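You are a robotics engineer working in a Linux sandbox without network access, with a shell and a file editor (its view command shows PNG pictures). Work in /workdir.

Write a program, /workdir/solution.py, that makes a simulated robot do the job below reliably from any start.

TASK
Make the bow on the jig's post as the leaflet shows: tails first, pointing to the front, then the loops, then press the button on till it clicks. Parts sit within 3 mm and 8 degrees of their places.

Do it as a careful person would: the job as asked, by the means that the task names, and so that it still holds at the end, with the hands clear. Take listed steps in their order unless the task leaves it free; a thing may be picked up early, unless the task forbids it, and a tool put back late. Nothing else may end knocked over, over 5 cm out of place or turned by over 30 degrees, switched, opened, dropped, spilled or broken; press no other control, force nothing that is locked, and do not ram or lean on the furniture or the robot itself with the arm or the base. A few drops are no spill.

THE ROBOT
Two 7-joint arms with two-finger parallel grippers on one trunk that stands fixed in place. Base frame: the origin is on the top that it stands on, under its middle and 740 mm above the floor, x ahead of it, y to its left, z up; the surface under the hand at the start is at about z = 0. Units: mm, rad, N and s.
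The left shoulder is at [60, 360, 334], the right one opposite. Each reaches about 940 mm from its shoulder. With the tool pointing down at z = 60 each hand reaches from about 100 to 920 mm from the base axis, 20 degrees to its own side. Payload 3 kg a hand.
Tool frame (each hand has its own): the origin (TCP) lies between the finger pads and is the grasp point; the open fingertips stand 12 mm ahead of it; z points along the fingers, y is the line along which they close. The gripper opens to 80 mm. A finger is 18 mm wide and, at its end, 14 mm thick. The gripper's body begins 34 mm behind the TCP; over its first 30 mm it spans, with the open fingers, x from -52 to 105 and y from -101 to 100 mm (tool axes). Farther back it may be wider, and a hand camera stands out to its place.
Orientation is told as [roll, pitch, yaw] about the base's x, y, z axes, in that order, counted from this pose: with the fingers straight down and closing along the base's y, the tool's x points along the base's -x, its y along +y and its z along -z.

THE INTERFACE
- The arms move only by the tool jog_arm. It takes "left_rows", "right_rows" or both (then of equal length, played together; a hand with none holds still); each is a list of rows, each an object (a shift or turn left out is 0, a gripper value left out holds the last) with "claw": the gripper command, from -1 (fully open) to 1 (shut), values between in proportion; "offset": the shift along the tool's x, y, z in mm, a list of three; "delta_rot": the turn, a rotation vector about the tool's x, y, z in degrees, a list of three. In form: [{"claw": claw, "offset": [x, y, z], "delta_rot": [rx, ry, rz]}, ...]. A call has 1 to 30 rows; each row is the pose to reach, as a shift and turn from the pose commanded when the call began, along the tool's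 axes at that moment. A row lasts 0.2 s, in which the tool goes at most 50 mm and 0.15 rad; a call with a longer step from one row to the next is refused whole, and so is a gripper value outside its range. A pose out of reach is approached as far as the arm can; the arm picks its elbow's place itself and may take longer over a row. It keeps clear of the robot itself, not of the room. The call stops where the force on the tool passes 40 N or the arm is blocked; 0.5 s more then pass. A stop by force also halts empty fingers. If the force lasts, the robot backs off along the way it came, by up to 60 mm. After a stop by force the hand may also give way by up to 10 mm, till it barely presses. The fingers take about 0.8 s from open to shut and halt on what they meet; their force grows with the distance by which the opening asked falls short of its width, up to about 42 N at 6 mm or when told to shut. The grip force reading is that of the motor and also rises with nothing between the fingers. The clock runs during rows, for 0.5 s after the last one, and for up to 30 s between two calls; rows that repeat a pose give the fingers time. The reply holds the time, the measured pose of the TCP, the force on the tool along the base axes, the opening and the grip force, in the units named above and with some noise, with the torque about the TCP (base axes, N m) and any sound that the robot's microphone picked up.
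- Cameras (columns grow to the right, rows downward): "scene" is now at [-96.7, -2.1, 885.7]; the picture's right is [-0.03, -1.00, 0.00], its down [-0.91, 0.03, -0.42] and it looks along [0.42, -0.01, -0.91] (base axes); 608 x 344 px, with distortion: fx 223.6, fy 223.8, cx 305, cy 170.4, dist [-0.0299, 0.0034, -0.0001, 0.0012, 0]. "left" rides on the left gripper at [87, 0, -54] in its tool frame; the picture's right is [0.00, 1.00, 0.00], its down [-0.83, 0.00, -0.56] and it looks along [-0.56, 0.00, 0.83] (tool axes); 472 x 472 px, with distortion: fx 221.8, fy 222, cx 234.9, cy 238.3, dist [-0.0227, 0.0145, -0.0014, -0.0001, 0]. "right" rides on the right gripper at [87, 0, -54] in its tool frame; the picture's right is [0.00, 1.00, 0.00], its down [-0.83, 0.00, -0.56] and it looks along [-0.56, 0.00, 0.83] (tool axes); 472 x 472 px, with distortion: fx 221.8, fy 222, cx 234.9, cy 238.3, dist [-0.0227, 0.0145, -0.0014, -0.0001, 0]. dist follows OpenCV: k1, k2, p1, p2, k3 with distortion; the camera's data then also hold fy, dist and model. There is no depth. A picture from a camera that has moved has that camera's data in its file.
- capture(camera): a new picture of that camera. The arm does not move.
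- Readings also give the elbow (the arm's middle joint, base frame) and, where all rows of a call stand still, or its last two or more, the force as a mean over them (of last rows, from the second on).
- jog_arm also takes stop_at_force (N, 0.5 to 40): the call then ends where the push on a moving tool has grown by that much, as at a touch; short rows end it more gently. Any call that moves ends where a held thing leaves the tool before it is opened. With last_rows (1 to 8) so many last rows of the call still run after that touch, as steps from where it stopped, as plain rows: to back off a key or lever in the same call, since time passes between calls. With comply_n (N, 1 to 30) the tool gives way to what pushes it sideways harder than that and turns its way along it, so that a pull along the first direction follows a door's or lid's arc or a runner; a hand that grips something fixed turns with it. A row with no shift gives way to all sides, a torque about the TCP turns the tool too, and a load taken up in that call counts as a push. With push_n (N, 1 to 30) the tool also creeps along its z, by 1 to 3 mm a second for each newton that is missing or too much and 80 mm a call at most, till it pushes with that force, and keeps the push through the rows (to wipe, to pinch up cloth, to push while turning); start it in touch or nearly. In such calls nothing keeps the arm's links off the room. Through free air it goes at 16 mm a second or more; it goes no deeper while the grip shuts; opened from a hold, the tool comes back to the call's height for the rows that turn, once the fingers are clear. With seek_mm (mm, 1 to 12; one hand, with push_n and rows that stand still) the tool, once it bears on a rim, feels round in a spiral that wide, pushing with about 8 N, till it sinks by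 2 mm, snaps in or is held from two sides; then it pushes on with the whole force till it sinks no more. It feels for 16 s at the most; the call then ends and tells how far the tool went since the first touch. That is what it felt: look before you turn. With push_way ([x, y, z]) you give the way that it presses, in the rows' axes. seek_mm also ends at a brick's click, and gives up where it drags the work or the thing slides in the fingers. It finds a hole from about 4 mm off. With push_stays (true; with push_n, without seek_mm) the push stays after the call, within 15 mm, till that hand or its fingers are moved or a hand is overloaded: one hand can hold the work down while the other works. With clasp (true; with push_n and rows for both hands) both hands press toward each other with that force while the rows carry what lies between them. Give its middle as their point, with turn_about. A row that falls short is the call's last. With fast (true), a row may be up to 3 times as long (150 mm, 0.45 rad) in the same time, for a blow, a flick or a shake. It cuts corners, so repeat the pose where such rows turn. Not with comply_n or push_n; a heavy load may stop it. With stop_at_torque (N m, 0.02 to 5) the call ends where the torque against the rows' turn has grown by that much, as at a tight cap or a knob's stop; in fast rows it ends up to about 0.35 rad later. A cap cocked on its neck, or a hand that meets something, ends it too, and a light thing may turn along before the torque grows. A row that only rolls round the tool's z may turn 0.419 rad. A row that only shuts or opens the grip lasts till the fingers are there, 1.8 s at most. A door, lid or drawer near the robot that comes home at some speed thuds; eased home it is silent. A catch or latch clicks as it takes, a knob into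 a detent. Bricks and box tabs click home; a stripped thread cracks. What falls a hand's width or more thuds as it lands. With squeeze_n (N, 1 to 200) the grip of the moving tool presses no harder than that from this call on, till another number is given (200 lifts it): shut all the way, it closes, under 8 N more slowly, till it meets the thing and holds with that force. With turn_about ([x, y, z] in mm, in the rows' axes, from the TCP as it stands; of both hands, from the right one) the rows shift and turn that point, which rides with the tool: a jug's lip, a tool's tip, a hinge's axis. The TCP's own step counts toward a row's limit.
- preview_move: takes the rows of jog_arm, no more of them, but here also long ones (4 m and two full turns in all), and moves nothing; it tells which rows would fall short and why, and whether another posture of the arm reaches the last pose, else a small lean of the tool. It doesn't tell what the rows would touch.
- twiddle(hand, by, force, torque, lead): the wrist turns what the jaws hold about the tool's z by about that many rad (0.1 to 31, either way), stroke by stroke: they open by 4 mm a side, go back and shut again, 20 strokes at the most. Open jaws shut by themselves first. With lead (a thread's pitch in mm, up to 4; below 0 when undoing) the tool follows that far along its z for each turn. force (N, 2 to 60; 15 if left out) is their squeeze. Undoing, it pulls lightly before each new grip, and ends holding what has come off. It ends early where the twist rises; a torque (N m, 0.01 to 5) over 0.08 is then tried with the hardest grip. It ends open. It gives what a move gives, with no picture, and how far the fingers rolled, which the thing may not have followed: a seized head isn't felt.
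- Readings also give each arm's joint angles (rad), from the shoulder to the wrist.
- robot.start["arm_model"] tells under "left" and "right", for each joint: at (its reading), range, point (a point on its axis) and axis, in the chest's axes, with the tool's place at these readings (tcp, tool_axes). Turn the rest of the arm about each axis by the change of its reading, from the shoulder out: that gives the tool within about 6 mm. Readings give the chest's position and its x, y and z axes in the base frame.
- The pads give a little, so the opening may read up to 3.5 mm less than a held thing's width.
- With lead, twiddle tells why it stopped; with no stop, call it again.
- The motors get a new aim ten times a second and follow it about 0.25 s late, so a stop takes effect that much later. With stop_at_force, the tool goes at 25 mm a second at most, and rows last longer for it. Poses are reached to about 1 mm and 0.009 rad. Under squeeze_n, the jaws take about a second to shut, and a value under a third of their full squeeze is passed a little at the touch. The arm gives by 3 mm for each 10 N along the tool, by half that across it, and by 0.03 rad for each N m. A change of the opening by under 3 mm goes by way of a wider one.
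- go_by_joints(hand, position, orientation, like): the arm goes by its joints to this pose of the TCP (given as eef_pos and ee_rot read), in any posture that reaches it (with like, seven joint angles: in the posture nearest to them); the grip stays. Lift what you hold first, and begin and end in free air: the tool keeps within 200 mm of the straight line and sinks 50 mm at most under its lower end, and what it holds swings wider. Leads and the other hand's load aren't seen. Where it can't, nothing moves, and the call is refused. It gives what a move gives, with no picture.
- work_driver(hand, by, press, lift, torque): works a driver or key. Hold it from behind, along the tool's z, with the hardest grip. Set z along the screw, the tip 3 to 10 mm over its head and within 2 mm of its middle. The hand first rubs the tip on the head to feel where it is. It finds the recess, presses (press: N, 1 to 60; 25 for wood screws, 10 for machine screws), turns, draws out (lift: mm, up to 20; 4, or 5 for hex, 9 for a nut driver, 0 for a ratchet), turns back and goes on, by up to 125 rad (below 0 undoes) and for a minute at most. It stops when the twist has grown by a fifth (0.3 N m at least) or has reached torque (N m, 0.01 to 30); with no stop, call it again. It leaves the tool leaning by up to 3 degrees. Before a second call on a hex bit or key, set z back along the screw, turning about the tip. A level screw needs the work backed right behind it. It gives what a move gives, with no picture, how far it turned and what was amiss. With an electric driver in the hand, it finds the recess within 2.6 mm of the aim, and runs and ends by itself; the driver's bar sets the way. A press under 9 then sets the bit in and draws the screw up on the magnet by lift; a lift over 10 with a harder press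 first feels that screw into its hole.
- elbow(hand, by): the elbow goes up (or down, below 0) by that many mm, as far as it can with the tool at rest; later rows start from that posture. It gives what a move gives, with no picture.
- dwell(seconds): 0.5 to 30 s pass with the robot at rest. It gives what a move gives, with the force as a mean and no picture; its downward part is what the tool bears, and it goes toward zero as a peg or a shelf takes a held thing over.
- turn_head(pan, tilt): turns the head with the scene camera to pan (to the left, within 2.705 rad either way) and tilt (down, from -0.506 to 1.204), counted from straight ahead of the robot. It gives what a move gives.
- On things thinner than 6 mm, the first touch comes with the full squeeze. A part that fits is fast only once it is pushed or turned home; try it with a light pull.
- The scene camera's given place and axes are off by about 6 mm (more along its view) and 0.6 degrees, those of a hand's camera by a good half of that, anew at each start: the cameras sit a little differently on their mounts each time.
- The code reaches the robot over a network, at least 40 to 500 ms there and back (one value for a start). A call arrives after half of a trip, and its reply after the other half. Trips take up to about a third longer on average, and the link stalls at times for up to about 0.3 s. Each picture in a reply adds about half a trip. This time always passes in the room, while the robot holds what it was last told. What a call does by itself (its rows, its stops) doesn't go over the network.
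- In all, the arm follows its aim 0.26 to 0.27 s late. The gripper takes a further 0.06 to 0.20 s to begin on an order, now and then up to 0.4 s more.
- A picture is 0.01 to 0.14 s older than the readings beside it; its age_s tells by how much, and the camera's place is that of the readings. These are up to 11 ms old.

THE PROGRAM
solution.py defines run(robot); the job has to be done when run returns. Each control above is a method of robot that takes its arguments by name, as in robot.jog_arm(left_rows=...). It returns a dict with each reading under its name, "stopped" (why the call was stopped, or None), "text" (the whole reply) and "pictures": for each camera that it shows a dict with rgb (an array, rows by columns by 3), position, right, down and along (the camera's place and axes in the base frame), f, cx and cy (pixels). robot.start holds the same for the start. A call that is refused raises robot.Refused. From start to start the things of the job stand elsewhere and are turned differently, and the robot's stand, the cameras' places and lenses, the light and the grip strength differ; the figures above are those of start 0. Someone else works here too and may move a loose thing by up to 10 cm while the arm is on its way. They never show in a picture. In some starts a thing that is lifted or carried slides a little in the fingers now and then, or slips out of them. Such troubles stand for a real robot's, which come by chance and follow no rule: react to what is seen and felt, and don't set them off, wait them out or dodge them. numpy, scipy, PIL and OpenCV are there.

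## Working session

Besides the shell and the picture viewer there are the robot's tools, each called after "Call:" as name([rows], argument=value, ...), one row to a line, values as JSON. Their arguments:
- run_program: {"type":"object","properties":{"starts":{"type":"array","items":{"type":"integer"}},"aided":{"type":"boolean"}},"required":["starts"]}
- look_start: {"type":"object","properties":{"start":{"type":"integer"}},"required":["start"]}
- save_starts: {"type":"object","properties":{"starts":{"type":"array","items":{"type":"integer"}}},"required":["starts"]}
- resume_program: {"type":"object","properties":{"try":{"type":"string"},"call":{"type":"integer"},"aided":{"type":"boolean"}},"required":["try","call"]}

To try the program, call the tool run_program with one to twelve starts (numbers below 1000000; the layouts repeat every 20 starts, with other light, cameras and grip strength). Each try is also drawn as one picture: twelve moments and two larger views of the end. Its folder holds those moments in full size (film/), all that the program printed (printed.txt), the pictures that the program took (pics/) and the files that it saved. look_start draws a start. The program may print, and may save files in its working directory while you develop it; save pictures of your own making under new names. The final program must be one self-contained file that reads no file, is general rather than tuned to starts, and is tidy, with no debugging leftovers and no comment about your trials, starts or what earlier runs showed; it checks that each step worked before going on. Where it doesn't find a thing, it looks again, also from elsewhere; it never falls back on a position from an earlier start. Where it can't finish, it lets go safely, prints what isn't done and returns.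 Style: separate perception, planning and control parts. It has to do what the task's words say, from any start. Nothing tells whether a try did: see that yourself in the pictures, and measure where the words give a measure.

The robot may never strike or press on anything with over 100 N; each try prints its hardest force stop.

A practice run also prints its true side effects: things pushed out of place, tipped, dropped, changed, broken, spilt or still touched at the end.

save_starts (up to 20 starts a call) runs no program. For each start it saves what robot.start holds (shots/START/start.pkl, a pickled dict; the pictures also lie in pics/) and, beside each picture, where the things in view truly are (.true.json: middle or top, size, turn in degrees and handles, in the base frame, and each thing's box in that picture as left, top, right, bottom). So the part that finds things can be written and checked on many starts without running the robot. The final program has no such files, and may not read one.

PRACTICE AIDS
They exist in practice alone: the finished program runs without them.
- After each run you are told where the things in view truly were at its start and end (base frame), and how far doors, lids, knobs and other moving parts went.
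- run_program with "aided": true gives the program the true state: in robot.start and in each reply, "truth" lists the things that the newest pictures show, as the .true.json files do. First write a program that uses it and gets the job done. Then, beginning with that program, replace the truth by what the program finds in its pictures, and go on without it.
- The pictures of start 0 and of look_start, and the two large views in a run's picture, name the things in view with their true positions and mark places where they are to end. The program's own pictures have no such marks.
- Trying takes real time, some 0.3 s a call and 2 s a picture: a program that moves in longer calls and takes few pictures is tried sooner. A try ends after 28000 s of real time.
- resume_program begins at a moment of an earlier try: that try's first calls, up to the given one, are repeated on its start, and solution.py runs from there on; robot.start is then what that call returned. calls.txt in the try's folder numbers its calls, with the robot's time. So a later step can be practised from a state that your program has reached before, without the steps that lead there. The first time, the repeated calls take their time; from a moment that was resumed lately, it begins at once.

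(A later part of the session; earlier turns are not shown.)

```bash
cd /workdir; cat dev/src/b_perception.py
```

```text
# ======================================================================================
# Perception
# ======================================================================================

CAMERA_MOUNT = np.array([86.6, 0.0, -53.6])
LEAST_MATCH, SURE_MATCH = 0.6, 0.82     # of the button's outline: to be the button, and to rest as it is taken to
REDDER_THAN_RIBBON = 0.8                # share of red within that outline, to tell the button among the ribbons
PAD_OUTLINE = np.array([(10, 1, 9.4), (10, 8.35, 9.4), (10, 8.35, -4.7), (-8.5, 8.35, -4.7), (-8.5, 1, -4.7)])


def climb(score, start, steps, halvings=5):
    """Walk uphill along the parameters, with ever shorter steps; returns the top and its score.

    The score function takes many sets of parameters at once, one to a row.
    """
    steps = np.diag(np.array(steps, float))
    steps = steps[steps.any(1)]
    singles = np.vstack([steps, -steps])
    moves = np.vstack([0 * singles[:1], singles, *(a + b for a, b in itertools.combinations(singles, 2))])
    best = np.array(start, float)
    for scale in 0.5 ** np.arange(halvings):
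        for _ in range(15):
            scores = score(best + scale * moves)
            best = best + scale * moves[np.argmax(scores)]
            if scores.max() <= scores[0]:
                break
    return best, scores.max()


def ramp(values, low, high):
    return np.clip((values - low) / (high - low), 0, 1)


def blurred(image, sigma):
    return cv2.GaussianBlur(image, (0, 0), sigma)


def sample(image, pixels):
    """The image's values at those pixels; zero outside of it."""
    flat = pixels.reshape(-1, 2).astype(np.float32)
    padded = np.vstack([flat, np.zeros((1024 - len(flat) % 1024, 2), np.float32)]).reshape(-1, 1024, 2)
    values = cv2.remap(image, padded, None, cv2.INTER_LINEAR, borderMode=cv2.BORDER_CONSTANT, borderValue=0)
    return values.reshape(-1, *image.shape[2:])[:len(flat)].reshape(*pixels.shape[:-1], *image.shape[2:])


def placed(points, poses):
    """The points as they lie in each pose: x, y, z, a heading and perhaps a pitch and a roll."""
    turns = Rotation.from_euler("ZYX"[:poses.shape[1] - 3], poses[:, 3:], degrees=True).inv().as_matrix()
    return (points.reshape(-1, 3) @ turns + poses[:, None, :3]).reshape(len(poses), *points.shape)


@dataclass
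class Camera:
    """What is learnt about a camera: its place on the hand, and how the bare table looks to it."""

    mount: np.ndarray
    wood: np.ndarray = None


class View:
    """A picture with the camera that took it; a hand's camera is placed from the hand's pose."""

    def __init__(self, picture, camera, tcp=None, tool=None, opening=OPEN):
        self.camera, self.tcp, self.tool, self.opening = camera, tcp, tool, opening
        self.given_position = np.array(picture["position"], float)
        given_axes = np.column_stack([picture[name] for name in ("right", "down", "along")])
        self.axes = Rotation.from_matrix(given_axes).as_matrix()
        self.lens = np.array([[picture["f"], 0, picture["cx"]], [0, picture["fy"], picture["cy"]], [0, 0, 1]])
        rgb = np.asarray(picture["rgb"], np.uint8)
        maps = cv2.initUndistortRectifyMap(self.lens, np.array(picture["dist"], float), None, self.lens,
                                           rgb.shape[1::-1], cv2.CV_32FC1)
        self.rgb = cv2.remap(rgb, *maps, cv2.INTER_CUBIC, borderMode=cv2.BORDER_REPLICATE).astype(np.float32) + 4

    @property
    def position(self):
        return self.given_position if self.tcp is None else self.tcp + self.tool @ self.camera.mount

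    def project(self, points):
        matrix = self.lens @ self.axes.T
        x, y, depth = matrix @ points.reshape(-1, 3).T - (matrix @ self.position)[:, None]
        pixels = np.clip(np.array([x, y]) / np.maximum(depth, 1e-3), -30000, 30000)
        return pixels.T.reshape(*points.shape[:-1], 2)

    def at(self, image, points):
        return sample(image, self.project(points))

    def part_in_front(self, solid):
        """The corners of a convex solid, cut off just in front of the camera."""
        depths = (solid - self.position) @ self.axes[:, 2] - 8
        cuts = [solid[i] + (solid[j] - solid[i]) * depths[i] / (depths[i] - depths[j])
                for i in np.flatnonzero(depths > 0) for j in np.flatnonzero(depths <= 0)]
        return np.array([*solid[depths > 0], *cuts])

    def mask(self, solids, margin=0):
        """The pixels covered by these convex solids, each given by its corners."""
        canvas = np.zeros(self.rgb.shape[:2], np.float32)
        for solid in map(self.part_in_front, solids):
            if len(solid):
                hull = cv2.convexHull(np.round(16 * self.project(solid)).astype(np.int32))
                cv2.fillConvexPoly(canvas, hull, 1.0, cv2.LINE_8, 4)
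        return cv2.dilate(canvas, np.ones((2 * margin + 1, 2 * margin + 1)))

    @cached_property
    def open_sight(self):
        """1 where the camera's own hand is not in the way."""
        blocks = [] if self.tcp is None else [block for block in hand_blocks(self.opening) if block[2][1] > -43]
        return 1 - self.mask([grid(*block) @ self.tool.T + self.tcp for block in blocks], margin=2)

    @cached_property
    def brightness(self):
        return np.log(self.rgb.mean(2))

    @cached_property
    def chroma(self):
        """Rosiness and paleness: logarithms of colour ratios, much the same in light and in shade."""
        red, green, blue = np.log(blurred(self.rgb, 0.7)).transpose(2, 0, 1)
        return np.dstack([red - green + 0.45 * (blue - green), blue - green])

    @cached_property
    def inks(self):
        """How much of each pixel is red, green, white and tan; the bare table is none of them."""
        rosy, pale = (self.chroma - self.camera.wood).transpose(2, 0, 1)
        red = ramp(rosy, 0.12, 0.7)
        green = (1 - red) * np.maximum(ramp(-pale, 0.08, 0.22), ramp(-rosy, 0.05, 0.2))
        white = (1 - red - green) * ramp(pale, 0.08, 0.16)
        tan = (1 - red - green - white) * ramp(rosy, 0.02, 0.05)
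        return np.dstack([red, green, white, tan]).astype(np.float32)


def edge_contrast(view, image, edges, gap):
    """Rise of the image across the edges, from their right to their left as the camera sees them."""
    pixels = view.project(edges)
    along = np.gradient(pixels, axis=-2)
    across = gap * along[..., ::-1] * (1, -1) / (np.linalg.norm(along, axis=-1, keepdims=True) + 1e-9)
    return sample(image, pixels + across) - sample(image, pixels - across)


def edges_between(corners, count=8, trim=0.15):
    """Points along each side of the open polygon, short of its corners."""
    corners, shares = np.asarray(corners, float), np.linspace(trim, 1 - trim, count)[:, None]
    return corners[..., :-1, None, :] + shares * np.diff(corners, axis=-2)[..., None, :]


def find_mount(views):
    """Where the camera truly sits on its hand, from the outlines of the dark finger pads."""
    def contrast(shifts, images, gap):
        total = 0
        for view, image in zip(views, images):
            pad = edges_between(PAD_OUTLINE + (0, view.opening / 2, 0))
            pads = np.vstack([pad, (pad * (1, -1, 1))[:, ::-1]]) - (shifts @ camera_axes.T)[:, None, None]
            rises = edge_contrast(view, image, pads @ view.tool.T + view.tcp, gap)
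            total = total + np.tanh(rises / 1.5).mean((1, 2))
        return total

    camera_axes = views[0].tool.T @ views[0].axes
    soft, sharp = ([blurred(view.brightness, sigma) for view in views] for sigma in (1.5, 0.8))
    shifts = grid(span(-11, 11, 1), span(-11, 11, 1), span(-22, 22, 2))
    shift = shifts[np.argmax(contrast(shifts, soft, 2.2))]
    shift, _ = climb(lambda shifts: contrast(shifts, sharp, 1.2), shift, (0.4, 0.4, 0.8))
    return views[0].camera.mount + camera_axes @ shift


def find_wood(view):
    """The chroma of the bare table: the commonest of the yellowish colours in the picture."""
    colours = view.chroma[(view.open_sight > 0) & (view.chroma[..., 1] < -0.15)]
    wood = np.median(colours, axis=0)
    for _ in range(3):
        nearest = np.argsort(np.linalg.norm((colours - wood) * (3, 1), axis=1))
        wood = np.median(colours[nearest[:len(colours) // 2]], axis=0)
    return wood


def rectangle_edges(front, back, half_width, z, count):
    """Points round a level rectangle, anticlockwise as seen from above."""
    return edges_between([(front, half_width, z), (front, -half_width, z), (back, -half_width, z),
                          (back, half_width, z), (front, half_width, z)], count, 0.08)


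def seen_contrast(view, image, edges, gap):
    return edge_contrast(view, image, edges, gap) * (view.at(view.open_sight, edges) > 0.99)


def find_board(views):
    """The dark board on the bright table, roughly; None unless it also shows its green plate."""
    edges = rectangle_edges(Board.FRONT, Board.BACK, Board.HALF_WIDTH, Board.HEIGHT / 2, 8)
    gaps = [12 * view.lens[0, 0] / view.position[2] for view in views]
    images = [-blurred(view.brightness, gap / 2) for view, gap in zip(views, gaps)]

    def contrast(poses):
        rises = np.max([seen_contrast(view, image, placed(edges, poses), gap)
                        for view, image, gap in zip(views, images, gaps)], axis=0)
        sides = np.tanh(rises / 0.4).mean(2)
        return (sides.mean(1) + sides.min(1)) / 2

    poses = grid(span(150, 750, 12), span(-600, 600, 12), [0], [-12, 0, 12])
    pose, score = climb(contrast, poses[np.argmax(contrast(poses))], (4, 4, 0, 2), 3)
    board = Board(pose[:3], pose[3])
    plate, beside = (board.to_world(grid(span(-30, 10, 5), ys, [Board.HEIGHT])) for ys in ([-8, 0, 8], [-60, 60]))
    greener = max(np.median(view.at(view.chroma[..., 0], beside)) - np.median(view.at(view.chroma[..., 0], plate))
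                  for view in views)
    return board if score > 0.4 and greener > 0.15 else None


def fit_board(views, board, leeway):
    """The board's exact place, from the outline of the green plate round the post; or None."""
    edges = rectangle_edges(-35, 35, 15, Board.HEIGHT + 0.5, 12)

    def contrast(poses, gap):
        return sum(seen_contrast(view, blurred(view.inks[..., GREEN], gap / 2), placed(edges, poses), gap).mean((1, 2))
                   for view in views) / len(views)

    poses = (*board.centre, board.heading) + grid(span(-leeway, leeway, 2), span(-leeway, leeway, 2), [0], [0])
    pose, score = climb(lambda poses: contrast(poses, 2), poses[np.argmax(contrast(poses, 3))], (1, 1, 0, 1), 4)
    return Board(pose[:3], pose[3]) if score > 0.25 else None


def fit_post(views, board):
    """The post's axis, from its two flanks in close views from different sides; or None."""
    heights = np.r_[span(50, POST_SHOULDER - 2, 2), span(POST_SHOULDER + 3, POST_TOP - 5, 2)]
    radii = np.where(heights < POST_SHOULDER, POST_RADIUS, POST_RADIUS - 1)[:, None]
    axis = grid([0], [0], heights)
    images = [blurred(view.brightness, 0.8) for view in views]

    def contrast(poses):
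        total = 0
        for view, image in zip(views, images):
            right = radii * unit(np.cross(board.centre - view.position, (0, 0, 1)))
            flanks = placed(np.array([axis + right, (axis - right)[::-1]]), poses)
            total = total + np.tanh(seen_contrast(view, image, flanks, 1.5) / 0.3).mean((1, 2))
        return total / len(views)

    poses = (*board.centre, 0) + grid(span(-4, 4, 0.5), span(-4, 4, 0.5), [0], [0])
    pose, score = climb(contrast, poses[np.argmax(contrast(poses))], (0.3, 0.3, 0, 0), 3)
    return pose[:3] if score > 0.5 else None


def find_leaflet(views, board):
    """The white leaflet behind the board, from the lower part of its outline; or None."""
    corner, side = np.array([0, Leaflet.HALF_WIDTH, 0]), 70 * np.array([1 / Leaflet.RISE, 0, 1])
    edges = edges_between([corner + side, corner, (0, 0, 0), -corner, -corner + side], 14, 0.05)

    def contrast(poses, gap):
        rises = [seen_contrast(view, blurred(view.inks[..., WHITE], gap / 2), placed(edges, poses), gap)
                 for view in views]
        return np.max(rises, axis=0).mean(2) @ (0.15, 0.35, 0.35, 0.15)

    poses = (*board.centre, board.heading) + grid(span(90, 330, 8), span(-300, 300, 12), [0], span(-20, 20, 4))
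    pose, score = climb(lambda poses: contrast(poses, 3), poses[np.argmax(contrast(poses, 7))], (4, 6, 0, 1.5), 4)
    return Leaflet(pose[:3], pose[3]) if score > 0.45 else None


def find_wall(views, board, leaflet):
    """The wall, from where the table's wood ends; if that isn't seen, it is taken to be right behind the leaflet."""
    nearest = ((leaflet.solids()[0] - board.centre) @ about_z(board.heading))[:, 0].max()
    feet = board.to_world(grid(nearest + span(-20, 200, 3), [0], [0]))
    edges = feet[:, None] + grid([0], span(700, -700, 20), [0]) @ about_z(board.heading).T
    rises = [seen_contrast(view, blurred(view.chroma[..., 1], 1.5), edges, 3) for view in views]
    scores = np.tanh(np.sum(rises, axis=0) / 0.15).mean(1)
    return Wall(feet[np.argmax(scores) if scores.max() > 0.1 else 0], board.heading)


@dataclass(frozen=True, eq=False)
class Pattern:
    """Points spread in no order over a part's face, each with its ink and standing for that area."""

    points: np.ndarray
    inks: np.ndarray
    area: float

    def only(self, chosen):
        return Pattern(self.points[chosen], self.inks[chosen], self.area)

    def thinned(self, count):
        return Pattern(self.points[:count], self.inks[:count], self.area * max(1, len(self.inks) / count))


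def button_pattern():
    """A red ball on a red stem, with a ring round it that is not red."""
    ball = ball_points(500)
    stem = [about_z(turn) @ (STEM_RADIUS, 0, z) for turn in range(0, 360, 8) for z in (0.5, 3)]
    ring = [about_z(turn) @ (21, 0, 17) for turn in range(0, 360, 2)]
    return Pattern(np.vstack([ball, stem, ring]), np.repeat([RED, BARE], [len(ball) + len(stem), len(ring)]), 1.0)


def ribbon_pattern(kind, step=1.5):
    """The print on the bands' upper faces, and the top of the hub round its eyelet."""
    along, aside = grid(np.arange(HUB_RADIUS + 1, kind.reach - 3, step), np.arange(-24.75, 25, step)).T
    share = aside / kind.band_half_width(along)
    inside = (np.abs(share) < 1) & (along < kind.reach - kind.notch * (1 - np.abs(share)))
    face = np.column_stack([along, aside, kind.band_face(along)])[inside]
    face_inks = kind.printed(along, share * kind.half_width)[inside]
    hub = grid(np.arange(-9.75, 10, step), np.arange(-9.75, 10, step), [HUB_HEIGHT])
    hub = hub[np.abs(flat_distance(hub, (0, 0)) - 9) < 1.5]
    return Pattern(np.vstack([*(face @ about_z(band).T for band in kind.bands), hub]),
                   np.r_[np.tile(face_inks, len(kind.bands)), np.full(len(hub), kind.hub_ink)], step ** 2)


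@lru_cache(maxsize=None)
def pattern_of(kind):
    pattern = ribbon_pattern(kind) if kind.bands else button_pattern()
    return pattern.only(np.random.default_rng(0).permutation(len(pattern.inks)))


class Evidence:
    """What a view says for or against each ink at each pixel, with known things left out."""

    CHANCE = 0.35       # a pattern explains nothing where less than this share of it matches

    def __init__(self, view, board=None):
        self.view, self.sight = view, view.open_sight.copy()
        self.gains = np.dstack([view.inks - self.CHANCE, -view.inks[..., RED]])
        if board is not None:
            # The board's own colour passes for tan or white.
            on_board = view.mask(board.solids(), margin=2)[..., None] > 0
            vivid = view.inks[..., [RED, GREEN]].sum(2, keepdims=True)
            self.gains[..., [WHITE, TAN]] = np.where(on_board, -self.CHANCE * vivid, self.gains[..., [WHITE, TAN]])

    def leave_out(self, *things):
        self.sight *= 1 - self.view.mask([solid for thing in things for solid in thing.solids()], margin=2)
        return self

    def facing(self, part):
        """The points of the part's pattern that its own ribbon does not hide from the camera."""
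        pattern, distances, plain = pattern_of(part.kind), span(5, 65, 6), Part(part.kind, np.zeros(3), 0.0)
        rays = (self.view.position - part.base) @ part.axes - pattern.points
        rays /= np.linalg.norm(rays, axis=1, keepdims=True)
        steps = pattern.points[:, None] + distances[:, None] * rays[:, None]
        return pattern.only((steps[..., 2] - plain.bands_top(steps, 0, Kind.band_face) > 0.12 * distances).all(1))

    def scorer(self, pattern, blur):
        """A function that tells how much area the pattern explains in each pose; blur is in mm."""
        sigma = max(0.4, blur * self.view.lens[0, 0] / self.view.position[2])
        sets = [(blurred(self.gains[..., ink] * self.sight, sigma), pattern.points[pattern.inks == ink])
                for ink in np.unique(pattern.inks)]
        return lambda poses: pattern.area * sum((self.view.at(image, placed(points, poses)).sum(1)
                                                 for image, points in sets), np.zeros(len(poses)))


def pose_row(part):
    return np.r_[part.base, part.heading, part.tilt]


def part_at(kind, row):
    return Part(kind, row[:3], row[3], tuple(row[4:]))


def fit_part(evidences, part, free=(1, 1, 0, 1, 0, 0), swing=0):
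    """Change the free ones of the part's pose till it best explains the views; returns it and the area.

    All headings within the swing are tried first.
    """
    steps = np.multiply(free, [1, 1, 1] + 3 * [bool(part.kind.bands)])
    patterns = [evidence.facing(part) for evidence in evidences]
    poses = pose_row(part) + grid([0], [0], [0], span(-swing, swing, 2), [0], [0])
    for blur, count in ((2.5, 400), (0.6, 1600)):
        scorers = [evidence.scorer(pattern.thinned(count), blur) for evidence, pattern in zip(evidences, patterns)]

        def explained(poses):
            return sum(scorer(poses) for scorer in scorers)

        pose, area = climb(explained, poses[np.argmax(explained(poses))], steps * blur, 3)
        poses = pose[None]
    return part_at(part.kind, pose), area


def likeness(evidences, part):
    """How the part's pattern correlates with what the views show there, and the share of it that is seen."""
    shown, printed = [], []
    for evidence in evidences:
        pattern = evidence.facing(part)
        pattern = pattern.only(evidence.view.at(evidence.sight, part.to_world(pattern.points)) > 0.99)
        shown.append(evidence.view.at(evidence.view.inks, part.to_world(pattern.points))[:, [RED, GREEN]])
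        printed.append(pattern.inks[:, None] == (RED, GREEN))
    share = max(map(len, shown)) / len(pattern_of(part.kind).inks)
    if share < 0.02:
        return 0.0, 0.0
    shown, printed = ((np.vstack(inks) - np.vstack(inks).mean(0)).ravel() for inks in (shown, printed))
    return shown @ printed / (np.linalg.norm(shown) * np.linalg.norm(printed) + 1), share


def is_shown(evidences, part, least_share):
    correlation, share = likeness(evidences, part)
    return correlation > part.kind.least_likeness and share > least_share


def hub_places(evidence, kind, places):
    """Those of the places where that kind's hub could lie: its ink is there, and red or green is near."""
    view, inks = evidence.view, np.maximum(evidence.gains, 0) * evidence.sight[..., None]
    pixel, tops = view.lens[0, 0] / view.position[2], places + (0, 0, HUB_HEIGHT)
    own = inks[..., kind.hub_ink] + inks[..., GREEN] * (kind.hub_ink == TAN)
    vivid = inks[..., RED] + inks[..., GREEN]
    return places[(view.at(blurred(own, 4 * pixel), tops) > 0.12) & (view.at(blurred(vivid, 8 * pixel), tops) > 0.03)]


def rough_poses(evidences, kind, places, count, roll=0.0):
    """A few different poses, with the hub at one of the places, in which the part explains most."""
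    scorers = [evidence.scorer(pattern_of(kind).thinned(100), 4) for evidence in evidences]
    for evidence in evidences:
        places = hub_places(evidence, kind, places)
    if len(places):
        batches = [np.hstack([places, np.tile((heading, 0, roll), (len(places), 1))])
                   for heading in (np.arange(0, kind.period, 9) if kind.bands else [0])]
        poses = np.vstack(batches)
        areas = np.concatenate([sum(scorer(batch) for scorer in scorers) for batch in batches])
        for _ in range(count):
            pose = poses[np.argmax(areas)]
            areas[(flat_distance(poses, pose) < 12) & (np.abs(wrap(poses[:, 3] - pose[3], kind.period)) < 20)] = -np.inf
            yield part_at(kind, pose)


def search_table(evidences, kind, board):
    """The place on the table where the part explains most, or None; and how much that is."""
    places = board.to_world(grid(span(-430, 400, 5), span(-720, 720, 5), [0]))
    places = places[board.top(places, 0) < 0]
    fits = [fit_part(evidences, part) for evidence in evidences for part in rough_poses([evidence], kind, places, 3)]
    return max(fits, key=lambda fit: fit[1], default=(None, 0.0))


def find_parts(views, world, wanted):
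    """The wanted parts that lie flat on the table in these views, and other loose ones that are well seen.

    Each is looked for where it was, then everywhere; a pixel goes to the part that explains most.
    """
    evidences = [Evidence(view, world.board).leave_out(world.leaflet, *world.stacked.values()) for view in views]
    found, missing = {}, [kind for kind in wanted if kind not in world.loose]

    def explain(part):
        for evidence in evidences:
            evidence.leave_out(part)

    def take(part):
        if part is not None and is_shown(evidences, part, 0.25 if part.kind in wanted else 0.6):
            found[part.kind] = part
            explain(part)
        return part is not None and part.kind in found

    for known in [world.loose[kind] for kind in RECIPE if kind in world.loose]:
        if known.kind not in wanted and (likeness(evidences, known)[1] < 0.6 or not known.on_table):
            explain(known)
        elif not known.on_table or not take(fit_part(evidences, known)[0]):
            missing.append(known.kind)
    for part, area in sorted((search_table(evidences, kind, world.board) for kind in missing), key=lambda fit: -fit[1]):
        if part is not None and fit_part(evidences, part)[1] < 0.9 * area:
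            part, _ = search_table(evidences, part.kind, world.board)
        take(part)
    return found


def redness(view, area):
    return cv2.mean(view.inks, (area * view.open_sight).astype(np.uint8))[RED]


def outline_match(views, button):
    """How much redder the views are inside the button's outline than just round it; 1 at the most."""
    insides = [view.mask(button.solids()) for view in views]
    return np.mean([redness(view, inside) - redness(view, cv2.dilate(inside, np.ones((7, 7))) - inside)
                    for view, inside in zip(views, insides)])


def fit_button(views, button, free):
    """Change the free ones of the ball's x, y and z, the heading and the pitch till the outline fits best."""
    def matches(rows):
        return np.array([outline_match(views, button_at(row[:3], *row[3:])) for row in rows])

    start = (*button.to_world(BALL_CENTRE), button.heading, button.tilt[0])
    row, _ = climb(matches, start, np.multiply(free, (2, 2, 2, 12, 12)), 3)
    return button_at(row[:3], *row[3:])


def best_rest(views, guess, free_height):
    """The button near the guess: upright, on its side, or about on its head; in doubt it rests as the guess does."""
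    floor = guess.to_world(BALL_CENTRE) - (0, 0, ball_height(guess.tilt[0]))
    ways = {(0, 0), (0, 180), (guess.heading, guess.tilt[0]),
            *itertools.product(range(0, 360, 45), (LYING_PITCH, ASKEW_PITCH))}
    fits = [fit_button(views, button_at(floor + (0, 0, ball_height(pitch)), heading, pitch), (1, 1, free_height, 0, 0))
            for heading, pitch in ways]
    fits.sort(key=lambda fit: -outline_match(views, fit))
    fits = ([fit for fit in fits if fit.is_round]
            + [fit_button(views, fit, (1, 1, free_height, 1, 0)) for fit in fits[:4] if not fit.is_round])
    best = max(fits, key=lambda fit: outline_match(views, fit) + 0.04 * (fit.tilt == guess.tilt) + 0.015 * fit.is_round)
    return button_at(best.to_world(BALL_CENTRE), 0, 180) if best.tilt[0] == ASKEW_PITCH else best


def find_button(views, guesses, least_redness=0.0):
    """The button near one of the guesses, however it rests; or None."""
    if not guesses:
        return None
    fits = [fit_button(views, guess, (1, 1, 1, 0, 0)) for guess in guesses]
    button = best_rest(views, max(fits, key=lambda fit: outline_match(views, fit)), 1)
    centre, pitch = button.to_world(BALL_CENTRE), button.tilt[0]
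    if centre[2] < ball_height(pitch) + 6:
        on_table = button_at(at_height(centre, ball_height(pitch)), button.heading, pitch)
        button = fit_button(views, on_table, (1, 1, 0, not button.is_round, 0))
    elif not button.is_round:
        button = fit_button(views, button, (1, 1, 1, 1, 1))
    all_red = all(redness(view, view.mask(button.solids())) > least_redness for view in views)
    return button if all_red and outline_match(views, button) > LEAST_MATCH else None


def find_resting(views, world, kind, place):
    """The part however it has come to rest near that place, from views of it from two sides; or None."""
    evidences = [Evidence(view, world.board).leave_out(world.leaflet) for view in views]
    places = place + grid(span(-240, 240, 5), span(-240, 240, 5), span(0, 96, 12))
    things = [world.board, world.post, *world.others(kind)]
    ceiling = np.max([thing.top(places, kind.reach / 2) for thing in things], axis=0)
    places = places[(places[:, 2] <= np.maximum(ceiling + 6, 0)) & (places[:, 2] > world.board.top(places, 0) - 8)]
    guesses = [*rough_poses(evidences, kind, places, 8),
               *(part for roll in (-45, 45) if kind.is_loops for part in rough_poses(evidences, kind, places, 4, roll))]
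    if kind is BUTTON:
        in_the_open = [evidence.leave_out(*world.others(kind)) for evidence in evidences]
        return (find_button(views, list(rough_poses(in_the_open, kind, places, 3)))
                or find_button(views, guesses, REDDER_THAN_RIBBON))
    fits = [fit_part(evidences, part, (1, 1, 1, 1, 1, 1))[0] for part in guesses]
    part = max((part for part in fits if is_shown(evidences, part, 0.5)),
               key=lambda part: likeness(evidences, part)[0], default=None)
    if part is not None and part.base[2] < 4 and math.hypot(*part.tilt) < 4:
        return fit_part(evidences, part.levelled())[0]
    return part


def find_from_close(view, world, part):
    """The part and its neighbours as they lie now; the button's outline tells how it rests."""
    found = {} if part.is_toppled else find_parts([view], world, [part.kind])
    if part.kind is BUTTON and not (BUTTON in found and outline_match([view], found[BUTTON]) > SURE_MATCH):
        button = best_rest([view], found.pop(BUTTON, part), 0)
        if outline_match([view], button) > LEAST_MATCH:
            found[BUTTON] = button
    return found


def measure_part(view, part, free, swing=0, covers=(), leeway=7):
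    """The pose of a part that should be about there, under those covers; None if the view doesn't show it."""
    evidences = [Evidence(view).leave_out(*covers)]
    seen, _ = fit_part(evidences, part, free, swing)
    return seen if np.linalg.norm(seen.base - part.base) < leeway and is_shown(evidences, seen, 0.2) else None
```

```bash
cd /workdir; cat dev/src/c_plan.py
```

```text
# ======================================================================================
# Planning
# ======================================================================================

HOVER = 55.0            # height above a grasp from which the hand looks and goes down
POST_GAP = 9.0          # gap between the post's top and a part held over it
TRAVEL_FLOOR = 52.0     # whatever travels stays above any part that lies on the table
BASE_GUARD = 106.0      # the robot keeps its hands this far from the arms' base axes
UPPER_ARM, FOREARM, WRIST_OFFSET, FOREARM_KINK = 326.6, 392.8, 88.0, 0.2117
FOREARM_BALLS = np.vstack([grid([-76, -25, 25, 76], [0]), grid([-62, 62], [70, 140]), grid([-30, 30], [210])])
BALL = np.array([unit(way) for way in grid(*[(-1, 0, 1)] * 3) if way.any() and way[2] < 1])
EASY_COST, HARD_COST = 45.0, 75.0
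HAND_ROLLS = (27, 15, 5)    # the hand follows a part's roll so far; the shutting pads right the rest
ROBOT_COLUMNS = [Column(SHOULDERS["left"], 80, 2000), Column(SHOULDERS["right"], 80, 2000),
                 Column(np.zeros(3), 60, 2000)]


@dataclass(frozen=True)
class Margin:
    """How far a hand keeps from other things; below zero it may touch, as it feels its way down."""

    beside: float
    above: float
    ground: float       # above the table and the board


ROOMY, TIGHT = Margin(7, 3, 1), Margin(3, -1, -2)


@dataclass(frozen=True)
class Grasp:
    """A way to hold a part: on its hub, or across one of its bands to shift it.

    A grasp of no width is the shut fingers set beside the hub, to slide the part along.
    """

    twist: float            # the hand's yaw less the part's heading
    lean: float
    anchor: tuple           # the point between the fingertips, in the part's frame
    width: float
    cost: float
    aside: float = 0.0      # how far the anchor is off the middle between the open fingers

    @property
    def on_hub(self):
        return self.anchor[:2] == (0, 0)

    @property
    def opening(self):
        return self.width + 14 if self.width else 0.0

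    @property
    def release(self):
        return self.width + 7

    def pose(self, side, part):
        """The hand's pose when it holds the part so; the pads' lowest edge is at the anchor."""
        offset = 6 * float(np.clip(self.lean / 30, -1, 1))
        rise = (9 - abs(offset)) * math.sin(math.radians(abs(self.lean)))
        fingertips = np.array([-offset, self.aside, 12])
        local = Pose.putting(fingertips, np.add(self.anchor, (0, 0, rise)), self.twist, self.lean)
        if any(part.tilt):
            return wound(side, Pose.from_axes(part.to_world(local.tcp), part.axes @ local.axes))
        return wound(side, Pose(part.to_world(local.tcp), part.heading + self.twist, self.lean))


@dataclass(frozen=True)
class FallenGrasp(Grasp):
    """A way to hold a fallen button, with the anchor between the pads; held across, it pitches with the hand."""

    pitch_left: float = 0.0     # when it is let go; it rights itself from a small one
    on_hub = False

    def pose(self, side, part):
        lean = self.lean + part.tilt[0] * math.cos(math.radians(self.twist))
        place = part.to_world(np.array(self.anchor))
        return wound(side, Pose.putting(np.array([0.0, 0.0, 4.5]), place, part.heading + self.twist, lean))


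@dataclass(frozen=True, eq=False)
class Hold:
    """A part in the hand, as it lay when the hand was in that pose."""

    side: str
    pose: Pose
    part: Part

    @property
    def load(self):
        return self.pose.to_tool(self.part.underside())

    def carried_to(self, pose):
        """The part when the hand is in that pose, and holds it upright."""
        axes = pose.axes @ self.pose.axes.T @ self.part.axes
        return Part(self.part.kind, pose.to_world(self.pose.to_tool(self.part.base)), heading_of(axes[:, 0]))

    def centred(self):
        """The same hold, with the hub midway between the pads."""
        base = self.pose.to_world(self.pose.to_tool(self.part.base) * (1, 0, 1))
        return replace(self, part=replace(self.part, base=base))

    def pose_for(self, goal):
        turn = goal.axes @ self.part.axes.T
        tcp = goal.base + turn @ (self.pose.tcp - self.part.base)
        return wound(self.side, Pose.from_axes(tcp, turn @ self.pose.axes))


class Pick(NamedTuple):
    """A way to take a part, which the hand takes to lie so."""

    cost: float
    side: str
    grasp: Grasp
    part: Part


@dataclass(frozen=True, eq=False)
class Plan:
    """Take the part with this hand and grasp, and bring it to the goal."""

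    side: str
    grasp: Grasp
    part: Part
    goal: Part
    onto_post: bool
    cost: float

    @property
    def grip(self):
        return self.grasp.pose(self.side, self.part)

    @property
    def descent(self):
        """The height from which the part comes straight down to its goal."""
        return POST_TOP + POST_GAP - self.goal.base[2] if self.onto_post else HOVER

    def repeats(self, other):
        return ((self.side, self.grasp, self.onto_post) == (other.side, other.grasp, other.onto_post)
                and self.part.is_near(other.part) and abs(wrap(self.grip.yaw - other.grip.yaw)) < 10)

    def updated(self, part):
        """The same plan for the part as it was seen anew; any heading will do for a round one."""
        return replace(self, part=replace(part, heading=self.part.heading) if part.is_round else part)


def hub_grasps(kind):
    """The grasps fit for threading. Leaning lets the palm pass the post and shows the eyelet."""
    if kind is BUTTON:
        return [Grasp(twist, lean, (0, 0, 11), 24, 0.3 * abs(lean - 15))
                for twist in (0, 180) for lean in (-15, 0, 15, 30)]
    best_lean = 40 if kind is TAILS else 25
    return [Grasp(flip + turn, lean, (0, 0, 2), 22, 0.5 * abs(turn) + 0.5 * abs(lean - best_lean))
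            for flip in (0, 180) for turn in (0, 10, -10, 20, -20, 30, -30, 45, -45)
            for lean in (-12, 0, 10, 18, 25, 30, 35, 40, 45)]


def band_grasps(kind):
    """Grasps across a band, for a part whose hub is out of reach."""
    anchor, width = (0.74 * kind.reach, 0, 2), 2 * kind.half_width
    return [Grasp(band + flip, lean, tuple(about_z(band) @ anchor), width, 45 + 0.2 * lean)
            for band, flip, lean in itertools.product(kind.bands, (0, 180), (0, 25, 35, 45))]


def cramped_grasps(kind):
    """Grasps for a part in a tight place: high on its hub, or with one finger close by it."""
    return [replace(grasp, anchor=(0, 0, grasp.anchor[2] + lift), aside=aside, cost=grasp.cost + lift + abs(aside))
            for grasp, lift, aside in itertools.product(hub_grasps(kind), (0, 5), (0, -5, 5))
            if grasp.lean in (0, 18, 30) and (lift or aside)]


def righting_grasps():
    """Grasps across a fallen button's ball, from which the hand can tip it upright."""
    return [FallenGrasp(twist, lean, tuple(BALL_CENTRE), 2 * BALL_RADIUS, pitch, pitch_left=pitch)
            for pitch in (0, 7, 14) for twist, lean in ((0, -32 - pitch), (180, 52 + pitch))]


def tipping_grasps():
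    """Grasps on the ball of a button that stands on its head, from which the hand can tip it over."""
    return [FallenGrasp(twist, lean, tuple(BALL_CENTRE), 2 * BALL_RADIUS, 0, pitch_left=115)
            for twist, lean in ((0, -145), (0, -132), (180, 150), (180, 163))]


def laying_grasps(button):
    """Grasps from above on a button that lies on its side, best across its ball."""
    pitch = button.tilt[0]
    holds = [(twist, tuple(BALL_CENTRE), 2 * BALL_RADIUS, 0) for twist in (0, 180)]
    holds += [(twist, (0, aside, BUTTON.height / 2), 29.5, 15 + abs(wrap(twist, 90)) / 3 + 3 * abs(aside))
              for twist in range(0, 360, 10) for aside in (0, -3, 3)]
    return [FallenGrasp(twist, lean - pitch * math.cos(math.radians(twist)), *hold, pitch_left=pitch)
            for twist, *hold in holds for lean in (-15, 0, 20, 35)]


class Posture:
    """How an arm stands when its hand is in that pose and its elbow is up."""

    def __init__(self, side, pose):
        tool, arm = pose.axes, pose.wrist - SHOULDERS[side]
        self.fingers, self.forearm = tool[:, 2], unit(at_height(arm, 0))
        for _ in range(3):
            self.offset = unit(self.forearm - (self.forearm @ self.fingers) * self.fingers)
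            joint = arm - WRIST_OFFSET * self.offset
            self.stretch, outwards = math.hypot(*joint), unit(at_height(joint, 0))
            cosine = (FOREARM ** 2 + self.stretch ** 2 - UPPER_ARM ** 2) / (2 * FOREARM * self.stretch)
            pitch = math.asin(joint[2] / self.stretch) - math.acos(min(1.0, cosine)) - FOREARM_KINK
            self.forearm = at_height(outwards * math.cos(pitch), math.sin(pitch))
        below = at_height(outwards * math.sin(pitch), -math.cos(pitch))
        self.joint = SHOULDERS[side] + joint
        self.bend = math.degrees(math.atan2(self.fingers @ below, self.fingers @ self.forearm))
        rough = pose.yaw - heading_of(arm)
        exact = -heading_of((-self.offset @ tool[:, 0], self.offset @ tool[:, 1]))
        self.turn = rough + wrap(exact - rough) + 45 * SIDES[side]

    @property
    def awkwardness(self):
        """Grows as the arm nears the end of a joint's range."""
        stretch, turn = self.stretch, abs(self.turn)
        return (0.3 * max(0, stretch - 610) + 0.5 * max(0, 255 - stretch) + 1.0 * max(0, 225 - stretch)
                + 1.2 * max(0, 15 - self.bend) + 0.03 * turn + 0.8 * max(0, turn - 130))

    @property
    def points(self):
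        """Points on the wrist's housing and the forearm, which may bulge to either side."""
        sideways = np.cross(self.fingers, self.offset)
        centres = self.joint + FOREARM_BALLS @ np.array([sideways, -self.forearm])
        return (centres[:, None] + 56 * BALL).reshape(-1, 3)


def wound(side, pose):
    """The same pose, with the yaw that the wrist reaches without passing its stop."""
    turn = Posture(side, pose).turn
    return replace(pose, yaw=pose.yaw + wrap(turn) - turn)


def base_distance(points):
    return min(flat_distance(points, shoulder).min() for shoulder in SHOULDERS.values())


def strain(side, pose):
    """How hard the pose is for that arm; infinite where it is out of reach."""
    posture = Posture(side, pose)
    if not 170 < posture.stretch < 712 or posture.bend < -25 or abs(posture.turn) > 168:
        return math.inf
    gap = base_distance(pose.to_world(hand_points(OPEN, 30))) - BASE_GUARD
    return posture.awkwardness + 0.8 * max(0, 15 - gap) if gap > 0 else math.inf


def lift_needed(points, obstacles, floor):
    """How far the points must rise to be clear; obstacles are (top function, margin, headroom)."""
    top = np.full(points.shape[:-1], floor)
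    for top_of, margin, headroom in obstacles:
        top = np.maximum(top, top_of(points, margin) + headroom)
    return (top - points[..., 2]).max(-1)


def arm_fits(world, side, pose):
    """Whether the wrist and the hand's body keep well clear of all that is tall."""
    hand = hand_points(OPEN, 18)
    points = np.vstack([Posture(side, pose).points, pose.to_world(hand[hand[:, 2] < -100])])
    obstacles = [(thing.top, 14, 8) for thing in world.tall_things]
    return lift_needed(points, obstacles, 45.0) <= 0


def hand_fits(world, side, grasp, part, margin):
    """Whether the open hand can come down round a part that lies loose, that far from other things."""
    pose = grasp.pose(side, part)
    obstacles = [(thing.top, margin.beside, margin.above) for thing in (*world.fixtures, *world.others(part.kind))]
    obstacles += [(world.board.top, margin.beside - 2, margin.ground), (part.bands_top, 0.5, 0.5)]
    return arm_fits(world, side, pose) and all(
        lift_needed(pose.to_world(hand_points(opening, 6)), obstacles, margin.ground) <= 0
        for opening in ((grasp.opening, grasp.width) if grasp.on_hub else (grasp.opening,)))


def drop_onto_seat(world, side, grasp, goal):
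    """How far above its seat the hand has to let the part go; what it touches below turns easily."""
    pose = grasp.pose(side, goal)
    if not arm_fits(world, side, pose):
        return math.inf
    gap = 2.5 if goal.kind.is_loops else 0.0
    obstacles = [(world.post.top, 2.5, 2), (world.leaflet.top, ROOMY.beside, ROOMY.above)]
    obstacles += [(other.top, 0.5, gap) for other in world.stacked.values() if other.kind is not goal.kind]
    return max(gap, lift_needed(pose.to_world(hand_points(grasp.release, 6)), obstacles, 0.0))


def ways_to_pick(world, part, grasps):
    """The picks with which a hand can reach the part where it lies."""
    if part.kind.bands:
        turned = [part.rolled_back(limit) for limit in {min(abs(part.tilt[1]), limit) for limit in HAND_ROLLS}]
    elif part.is_round:
        turned = [replace(part, heading=heading) for heading in range(0, 360 if part.is_toppled else 180, 15)]
    else:
        turned = [part]
    for side, lying, grasp in itertools.product(SIDES, turned, grasps):
        crossing = max(0.0, (world.post.centre[1] - part.base[1]) * SIDES[side])
        grip = grasp.pose(side, lying)
        cost = (grasp.cost + max(strain(side, grip), strain(side, grip.shifted(z=HOVER)))
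                + 0.1 * crossing + 2 * abs(lying.tilt[1] - part.tilt[1]))
        if cost < math.inf:
            yield Pick(cost, side, grasp, lying)


class Planner:
    """Finds the plans for one kind of part, best first, and unlike those that have failed."""

    def __init__(self, world, kind, failed=()):
        self.world, self.kind, self.failed = world, kind, failed
        self.seatings = {}

    def ways_to_seat(self, side, grasp):
        """Each (cost, goal) with which a part held in that grasp can be put on the post."""
        if (side, grasp) not in self.seatings:
            kind, ways = self.kind, []
            usable = kind is not TAILS or abs(grasp.twist) < 90
            longest_drop = 13.0 if kind.is_loops else 2.0
            for turn in ((0,) if kind is TAILS else (0, 180)) if usable else ():
                goal = self.world.seated(kind, turn)
                cost = strain(side, grasp.pose(side, goal))
                drop = drop_onto_seat(self.world, side, grasp, goal) if cost < math.inf else math.inf
                if drop <= longest_drop:
                    ways.append((cost + 1.5 * drop, self.world.seated(kind, turn, drop)))
            self.seatings[side, grasp] = ways
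        return self.seatings[side, grasp]

    def direct_plans(self, part, margin, dearest=math.inf):
        plans = []
        for cost, side, grasp, lying in ways_to_pick(self.world, part, hub_grasps(self.kind)):
            for extra, goal in self.ways_to_seat(side, grasp):
                swing = abs(grasp.pose(side, goal).yaw - grasp.pose(side, lying).yaw)
                plans.append(Plan(side, grasp, lying, goal, True, cost + extra + 0.04 * swing))
        for plan in sorted(plans, key=lambda plan: plan.cost):
            if plan.cost <= dearest and hand_fits(self.world, plan.side, plan.grasp, plan.part, margin):
                yield plan

    def is_free(self, spot, gap):
        """Whether the part could lie there: on the table among the other things, touching none."""
        world, others = self.world, self.world.others(self.kind)
        landmarks = [world.loose[self.kind].base, *world.first_places, *SHOULDERS.values(),
                     *world.leaflet.to_world(grid([0], [-Leaflet.HALF_WIDTH, Leaflet.HALF_WIDTH], [0]))]
        table = cv2.convexHull(np.float32(landmarks)[:, :2].copy())
        if cv2.pointPolygonTest(table, (spot.base[0], spot.base[1]), True) < -50:
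            return False
        obstacles = [(thing.top, gap, 0) for thing in (*world.fixtures, world.board, *ROBOT_COLUMNS, *others)]
        return lift_needed(spot.underside(), obstacles, 0.0) <= 0

    def is_handy(self, spot):
        """Whether the part is easy to take from there to the post."""
        return (all(flat_distance(spot.base, plan.part.base) > 35 for plan in self.failed if plan.onto_post)
                and any(self.direct_plans(spot, ROOMY, EASY_COST)))

    def free_spots(self, part):
        """Places near the part where it could be put down, the nearest first."""
        shifts = grid(span(-240, 240, 40), span(-240, 240, 40), np.arange(-180, 180, 30) if self.kind.bands else [0])
        spots = (Part(self.kind, at_height(part.base + (x, y, 0), 0.0), part.heading + turn)
                 for x, y, turn in sorted(shifts, key=lambda shift: math.hypot(*shift[:2]) + 0.4 * abs(shift[2])))
        free = (spot for spot in spots if base_distance(spot.base) > 220 and self.is_free(spot, 18))
        return itertools.islice(free, 150)

    def picks(self, part, margin, grasps):
        """The best of the picks for which there is room."""
        picks = sorted(ways_to_pick(self.world, part, grasps), key=lambda pick: pick.cost)
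        fitting = (pick for pick in picks if hand_fits(self.world, pick.side, pick.grasp, pick.part, margin))
        return list(itertools.islice(fitting, 40))

    def best_shifts(self, choices):
        """The two best plans among these choices, each a pick and a goal on the table.

        None ends with the wrist bent backwards, for then it rolls over and may not find its way back.
        """
        plans = [Plan(side, grasp, part, goal, False, cost + strain(side, grasp.pose(side, goal)))
                 for (cost, side, grasp, part), goal in choices]
        plans = (plan for plan in sorted(plans, key=lambda plan: plan.cost) if plan.cost < HARD_COST + 30
                 and Posture(plan.side, plan.grasp.pose(plan.side, plan.goal)).bend > 0
                 and hand_fits(self.world, plan.side, plan.grasp, plan.goal, ROOMY))
        return itertools.islice(plans, 2)

    def shifting_plans(self, part, margin, grasps):
        """Plans that put the part down where it is easy to take for the post."""
        picks = self.picks(part, margin, grasps)
        for spot in filter(self.is_handy, self.free_spots(part) if picks else ()):
            yield from self.best_shifts((pick, replace(spot, heading=spot.heading + pick.part.heading - part.heading))
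                                        for pick in picks)

    def righting_plans(self, button):
        """Plans that stand a fallen button up where it is easy to take for the post."""
        picks = self.picks(button, TIGHT, righting_grasps())
        for spot in filter(self.is_handy, self.free_spots(button) if picks else ()):
            yield from self.button_shifts(picks, spot.to_world(BALL_CENTRE), range(0, 360, 30))

    def laying_plans(self, button):
        """Plans that lay a fallen button down turned so that it can be stood up."""
        picks = self.picks(button, TIGHT, tipping_grasps() if button.is_round else laying_grasps(button))
        for spot in self.free_spots(button) if picks else ():
            centre = at_height(spot.base, BALL_RADIUS)
            headings = [way for way in range(0, 360, 45) if self.is_easy_to_right(button_at(centre, way, LYING_PITCH))]
            yield from self.button_shifts(picks, centre, headings)

    def button_shifts(self, picks, centre, headings):
        return self.best_shifts((pick, button_at(centre, heading, pick.grasp.pitch_left))
                                for pick, heading in itertools.product(picks, headings))

    def is_easy_to_right(self, button):
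        return any(pick.cost < EASY_COST / 2 for pick in self.picks(button, ROOMY, righting_grasps()))

    def sliding_plans(self, part, margin):
        """Plans that slide a part out of a corner, with the shut fingers behind its hub."""
        for distance in (40, 60, 80) if self.kind.bands else ():
            plans = []
            for way, flip, lean, side in itertools.product(range(0, 360, 15), (0, 180), (15, 30), SIDES):
                x, y, _ = about_z(way) @ (-HUB_RADIUS - 13, 0, 0)
                grasp = Grasp(way + flip, -lean if flip else lean, (x, y, 6), 0, 0)
                goal = replace(part, base=part.to_world(about_z(way) @ (distance, 0, 0)))
                cost = sum(strain(side, grasp.pose(side, place)) for place in (part, goal))
                plans.append(Plan(side, grasp, part, goal, False, cost + 20 * abs(math.cos(math.radians(way)))))
            for plan in sorted((plan for plan in plans if plan.cost < math.inf), key=lambda plan: plan.cost):
                places = [replace(part, base=base) for base in np.linspace(part.base, plan.goal.base, 5)]
                if (all(self.is_free(place, margin.beside) for place in places[2:])
                        and all(hand_fits(self.world, plan.side, plan.grasp, place, margin) for place in places)
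                        and self.is_handy(plan.goal)):
                    yield plan

    def sorts_of_plans(self, part):
        """Straight to the post if that is easy, else by way of a better place; never straight if it lies askew."""
        if part.is_toppled:
            yield from (self.righting_plans(part), self.laying_plans(part))
            return
        for margin in (ROOMY, TIGHT) if part.on_table else (TIGHT,):
            if part.on_table:
                yield self.direct_plans(part, margin, HARD_COST)
            for grasps in (hub_grasps, band_grasps) if margin is ROOMY else (hub_grasps, cramped_grasps, band_grasps):
                yield self.shifting_plans(part, margin, grasps(self.kind))
            yield self.sliding_plans(part.levelled(), margin)
            if part.on_table:
                yield self.direct_plans(part, margin)

    def plans(self, part):
        for plans in self.sorts_of_plans(part):
            yield from (plan for plan in itertools.islice(plans, 12) if not any(map(plan.repeats, self.failed)))


class Router:
    """Finds paths from start to goal, up and over whatever is in the way."""

    SHARES = np.linspace(0, 1, 21)
    DETOURS = [np.zeros(3)] + [about_z(way) @ (size, 0, 0) for size in (60, 140) for way in range(0, 360, 45)]
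    TURNING_PHASES = ((0, 1), (0, 0.6), (0.4, 1), (0.3, 0.7))

    def __init__(self, world, side, start, goal, load=None):
        self.side, self.start, self.goal, self.load = side, start, goal, load
        self.hand = hand_points(OPEN, 18)
        self.obstacles = [(thing.top, 14, 12) for thing in (world.post, *world.stacked.values()) if thing]
        self.obstacles += [(world.leaflet.top, 24, 15)] if world.leaflet else []
        self.guard = min(BASE_GUARD + 10, *(base_distance(pose.to_world(self.hand)) for pose in (start, goal)))
        self.wall = world.wall

    def passes_wall(self, path):
        """Whether the hand and its load stay off the wall, or no nearer to it than at the ends."""
        if self.wall is None:
            return True
        body = self.hand if self.load is None else np.vstack([self.hand, self.load])
        gaps = [self.wall.distance(pose.to_world(body)).min() for pose in (self.start, *path)]
        return min(gaps) > min(10, gaps[0], gaps[-1]) - 5

    def paths(self):
        """The paths, best first; each is worked out only when its least possible cost comes up."""
        ends = [Posture(self.side, pose).awkwardness for pose in (self.start, self.goal)]
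        least = max(self.start.tcp[2], self.goal.tcp[2]) + max(ends)
        straight = self.start.tcp[:2] + self.SHARES[:, None] * (self.goal.tcp - self.start.tcp)[:2]
        queue = []
        for detour, phase, upright in itertools.product(self.DETOURS, self.TURNING_PHASES, (False, True)):
            way = straight + np.sin(np.pi * self.SHARES)[:, None] * detour[:2]
            cost = (0.25 * np.linalg.norm(np.diff(way, axis=0), axis=1).sum() + 10 * (1 - phase[1] + phase[0])
                    + upright * (5 if self.load is None else 40))
            heapq.heappush(queue, (cost + least, len(queue), (way, phase, upright), None))
        while queue:
            cost, rank, shape, path = heapq.heappop(queue)
            if path is None:
                extra, path = self.lay_out(*shape)
                heapq.heappush(queue, (cost - least + extra, rank, shape, path))
            elif self.passes_wall(path):
                yield path

    def choices(self):
        """A few good paths that differ from each other."""
        return itertools.islice(self.paths(), 0, 15, 3)

    def lay_out(self, way, phase, upright):
        """The poses along that way over the table, and what their height and posture cost."""
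        turned = np.interp(self.SHARES, phase, (0, 1))
        leaning = np.interp(self.SHARES, (0, 0.25, 0.75, 1), (1, not upright, not upright, 1))
        poses = [Pose(at_height(place, 0), pose.yaw, pose.lean * share, pose.roll) for place, share, pose
                 in zip(way, leaning, (self.start.towards(self.goal, share) for share in turned))]
        points = np.array([pose.to_world(self.hand) for pose in poses])
        cost = 20 * max(0, self.guard - 1 - base_distance(points))
        need = lift_needed(points, self.obstacles, TRAVEL_FLOOR)
        if self.load is not None:
            points = np.array([pose.to_world(self.load) for pose in poses])
            cost += 20 * max(0, *(column.radius + 15 - flat_distance(points, column.centre).min()
                                  for column in ROBOT_COLUMNS))
            need = np.maximum(need, lift_needed(points, self.obstacles, TRAVEL_FLOOR))
        height = max(self.start.tcp[2], self.goal.tcp[2])
        points = np.array([Posture(self.side, pose.shifted(z=height)).points - (0, 0, height) for pose in poses])
        need = np.maximum(need, lift_needed(points, self.obstacles, TRAVEL_FLOOR))
        need = np.max([need, np.r_[need[1:], 0], np.r_[0, need[:-1]]], axis=0)
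        need[0], need[-1] = max(need[0], self.start.tcp[2]), max(need[-1], self.goal.tcp[2])
        heights = np.minimum(np.maximum.accumulate(need), np.maximum.accumulate(need[::-1])[::-1])
        heights = np.max(heights - 400 * np.abs(self.SHARES - self.SHARES[:, None]), axis=1)
        path = [pose.shifted(z=z) for pose, z in zip(poses, heights)] + [self.goal]
        cost += heights.max() + max(Posture(self.side, pose).awkwardness for pose in (self.start, *path[1::2]))
        return cost, path


def errands(world, plan):
    """Ways to carry out a plan from the pose over the part, for asking whether the arm can."""
    hover, end = plan.grip.shifted(z=HOVER), plan.grasp.pose(plan.side, plan.goal)
    load = Hold(plan.side, plan.grip, plan.part).load
    for carry in Router(world, plan.side, hover, end.shifted(z=plan.descent), load).choices():
        yield [hover, plan.grip, hover, *carry, end]


def turning_grasps(world, part):
    """Each (side, grasp) with which a hand can turn a part that is on the post, the best first."""
    ends, ways = (part, replace(part, heading=part.heading + world.turn_needed(part))), []
    for side, grasp in itertools.product(SIDES, hub_grasps(part.kind)):
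        cost = grasp.cost + max(strain(side, grasp.pose(side, end)) for end in ends)
        if cost < math.inf and (part.kind is not TAILS or abs(grasp.twist) < 90):
            short = max(drop_onto_seat(world, side, replace(grasp, width=grasp.width + 7), end) for end in ends)
            if short < 7.5:
                ways.append((cost + 4 * short, side, replace(grasp, anchor=(0, 0, grasp.anchor[2] + short))))
    return [way[1:] for way in sorted(ways, key=lambda way: way[0])]


def lookout(side, place, height, yaw=0.0, lean=24.0):
    """A pose from which the hand's camera looks nearly straight down on that place."""
    return wound(side, Pose(at_height(place, height) + about_z(yaw) @ (0.17 * height, 0, 0), yaw, lean))


def lookouts(world, place, height):
    """Each (side, pose) from which a hand can look down on that place, the easiest first."""
    ways = []
    for side, yaw, lean in itertools.product(SIDES, range(-150, 181, 30), (24, 10)):
        pose, crossing = lookout(side, place, height, yaw, lean), max(0, -place[1] * SIDES[side])
        cost = strain(side, pose) + 0.1 * abs(yaw) + 0.4 * (24 - lean) + 0.1 * crossing
        if cost < math.inf and is_clear(world, side, pose):
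            ways.append((cost, side, pose))
    return [way[1:] for way in sorted(ways, key=lambda way: way[0])]


def is_clear(world, side, pose):
    hand, obstacles = pose.to_world(hand_points(OPEN, 18)), [(thing.top, 20, 15) for thing in world.tall_things]
    return arm_fits(world, side, pose) and lift_needed(hand, obstacles, TRAVEL_FLOOR) <= 0


def post_lookouts(world, side):
    """Two poses, a quarter turn apart, with the post's tip close before the hand's camera."""
    place = at_height(world.post.centre, POST_TOP + 35)
    pairs = [[wound(side, Pose(place, yaw + turn, 10.0)) for turn in (-45, 45)] for yaw in range(-90, 91, 15)]
    return min(pairs, key=lambda pair: sum(strain(side, pose) + 1000 * (not arm_fits(world, side, pose))
                                           for pose in pair))


def parking(world, side, busy_y):
    """A pose out of the way of the other arm, which works at that y and on its own side of it."""
    sign, shoulder, middle = SIDES[side], SHOULDERS[side], world.board.centre[1]
    sideways = np.clip(sign * (np.clip(busy_y, middle - 300, middle + 300) - shoulder[1]) + 400, -80, 310)
    heading = sign * math.degrees(math.asin(sideways / 380))
    return Pose(at_height(shoulder + about_z(heading) @ (380, 0, 0), 340.0), heading, 0.0)
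```

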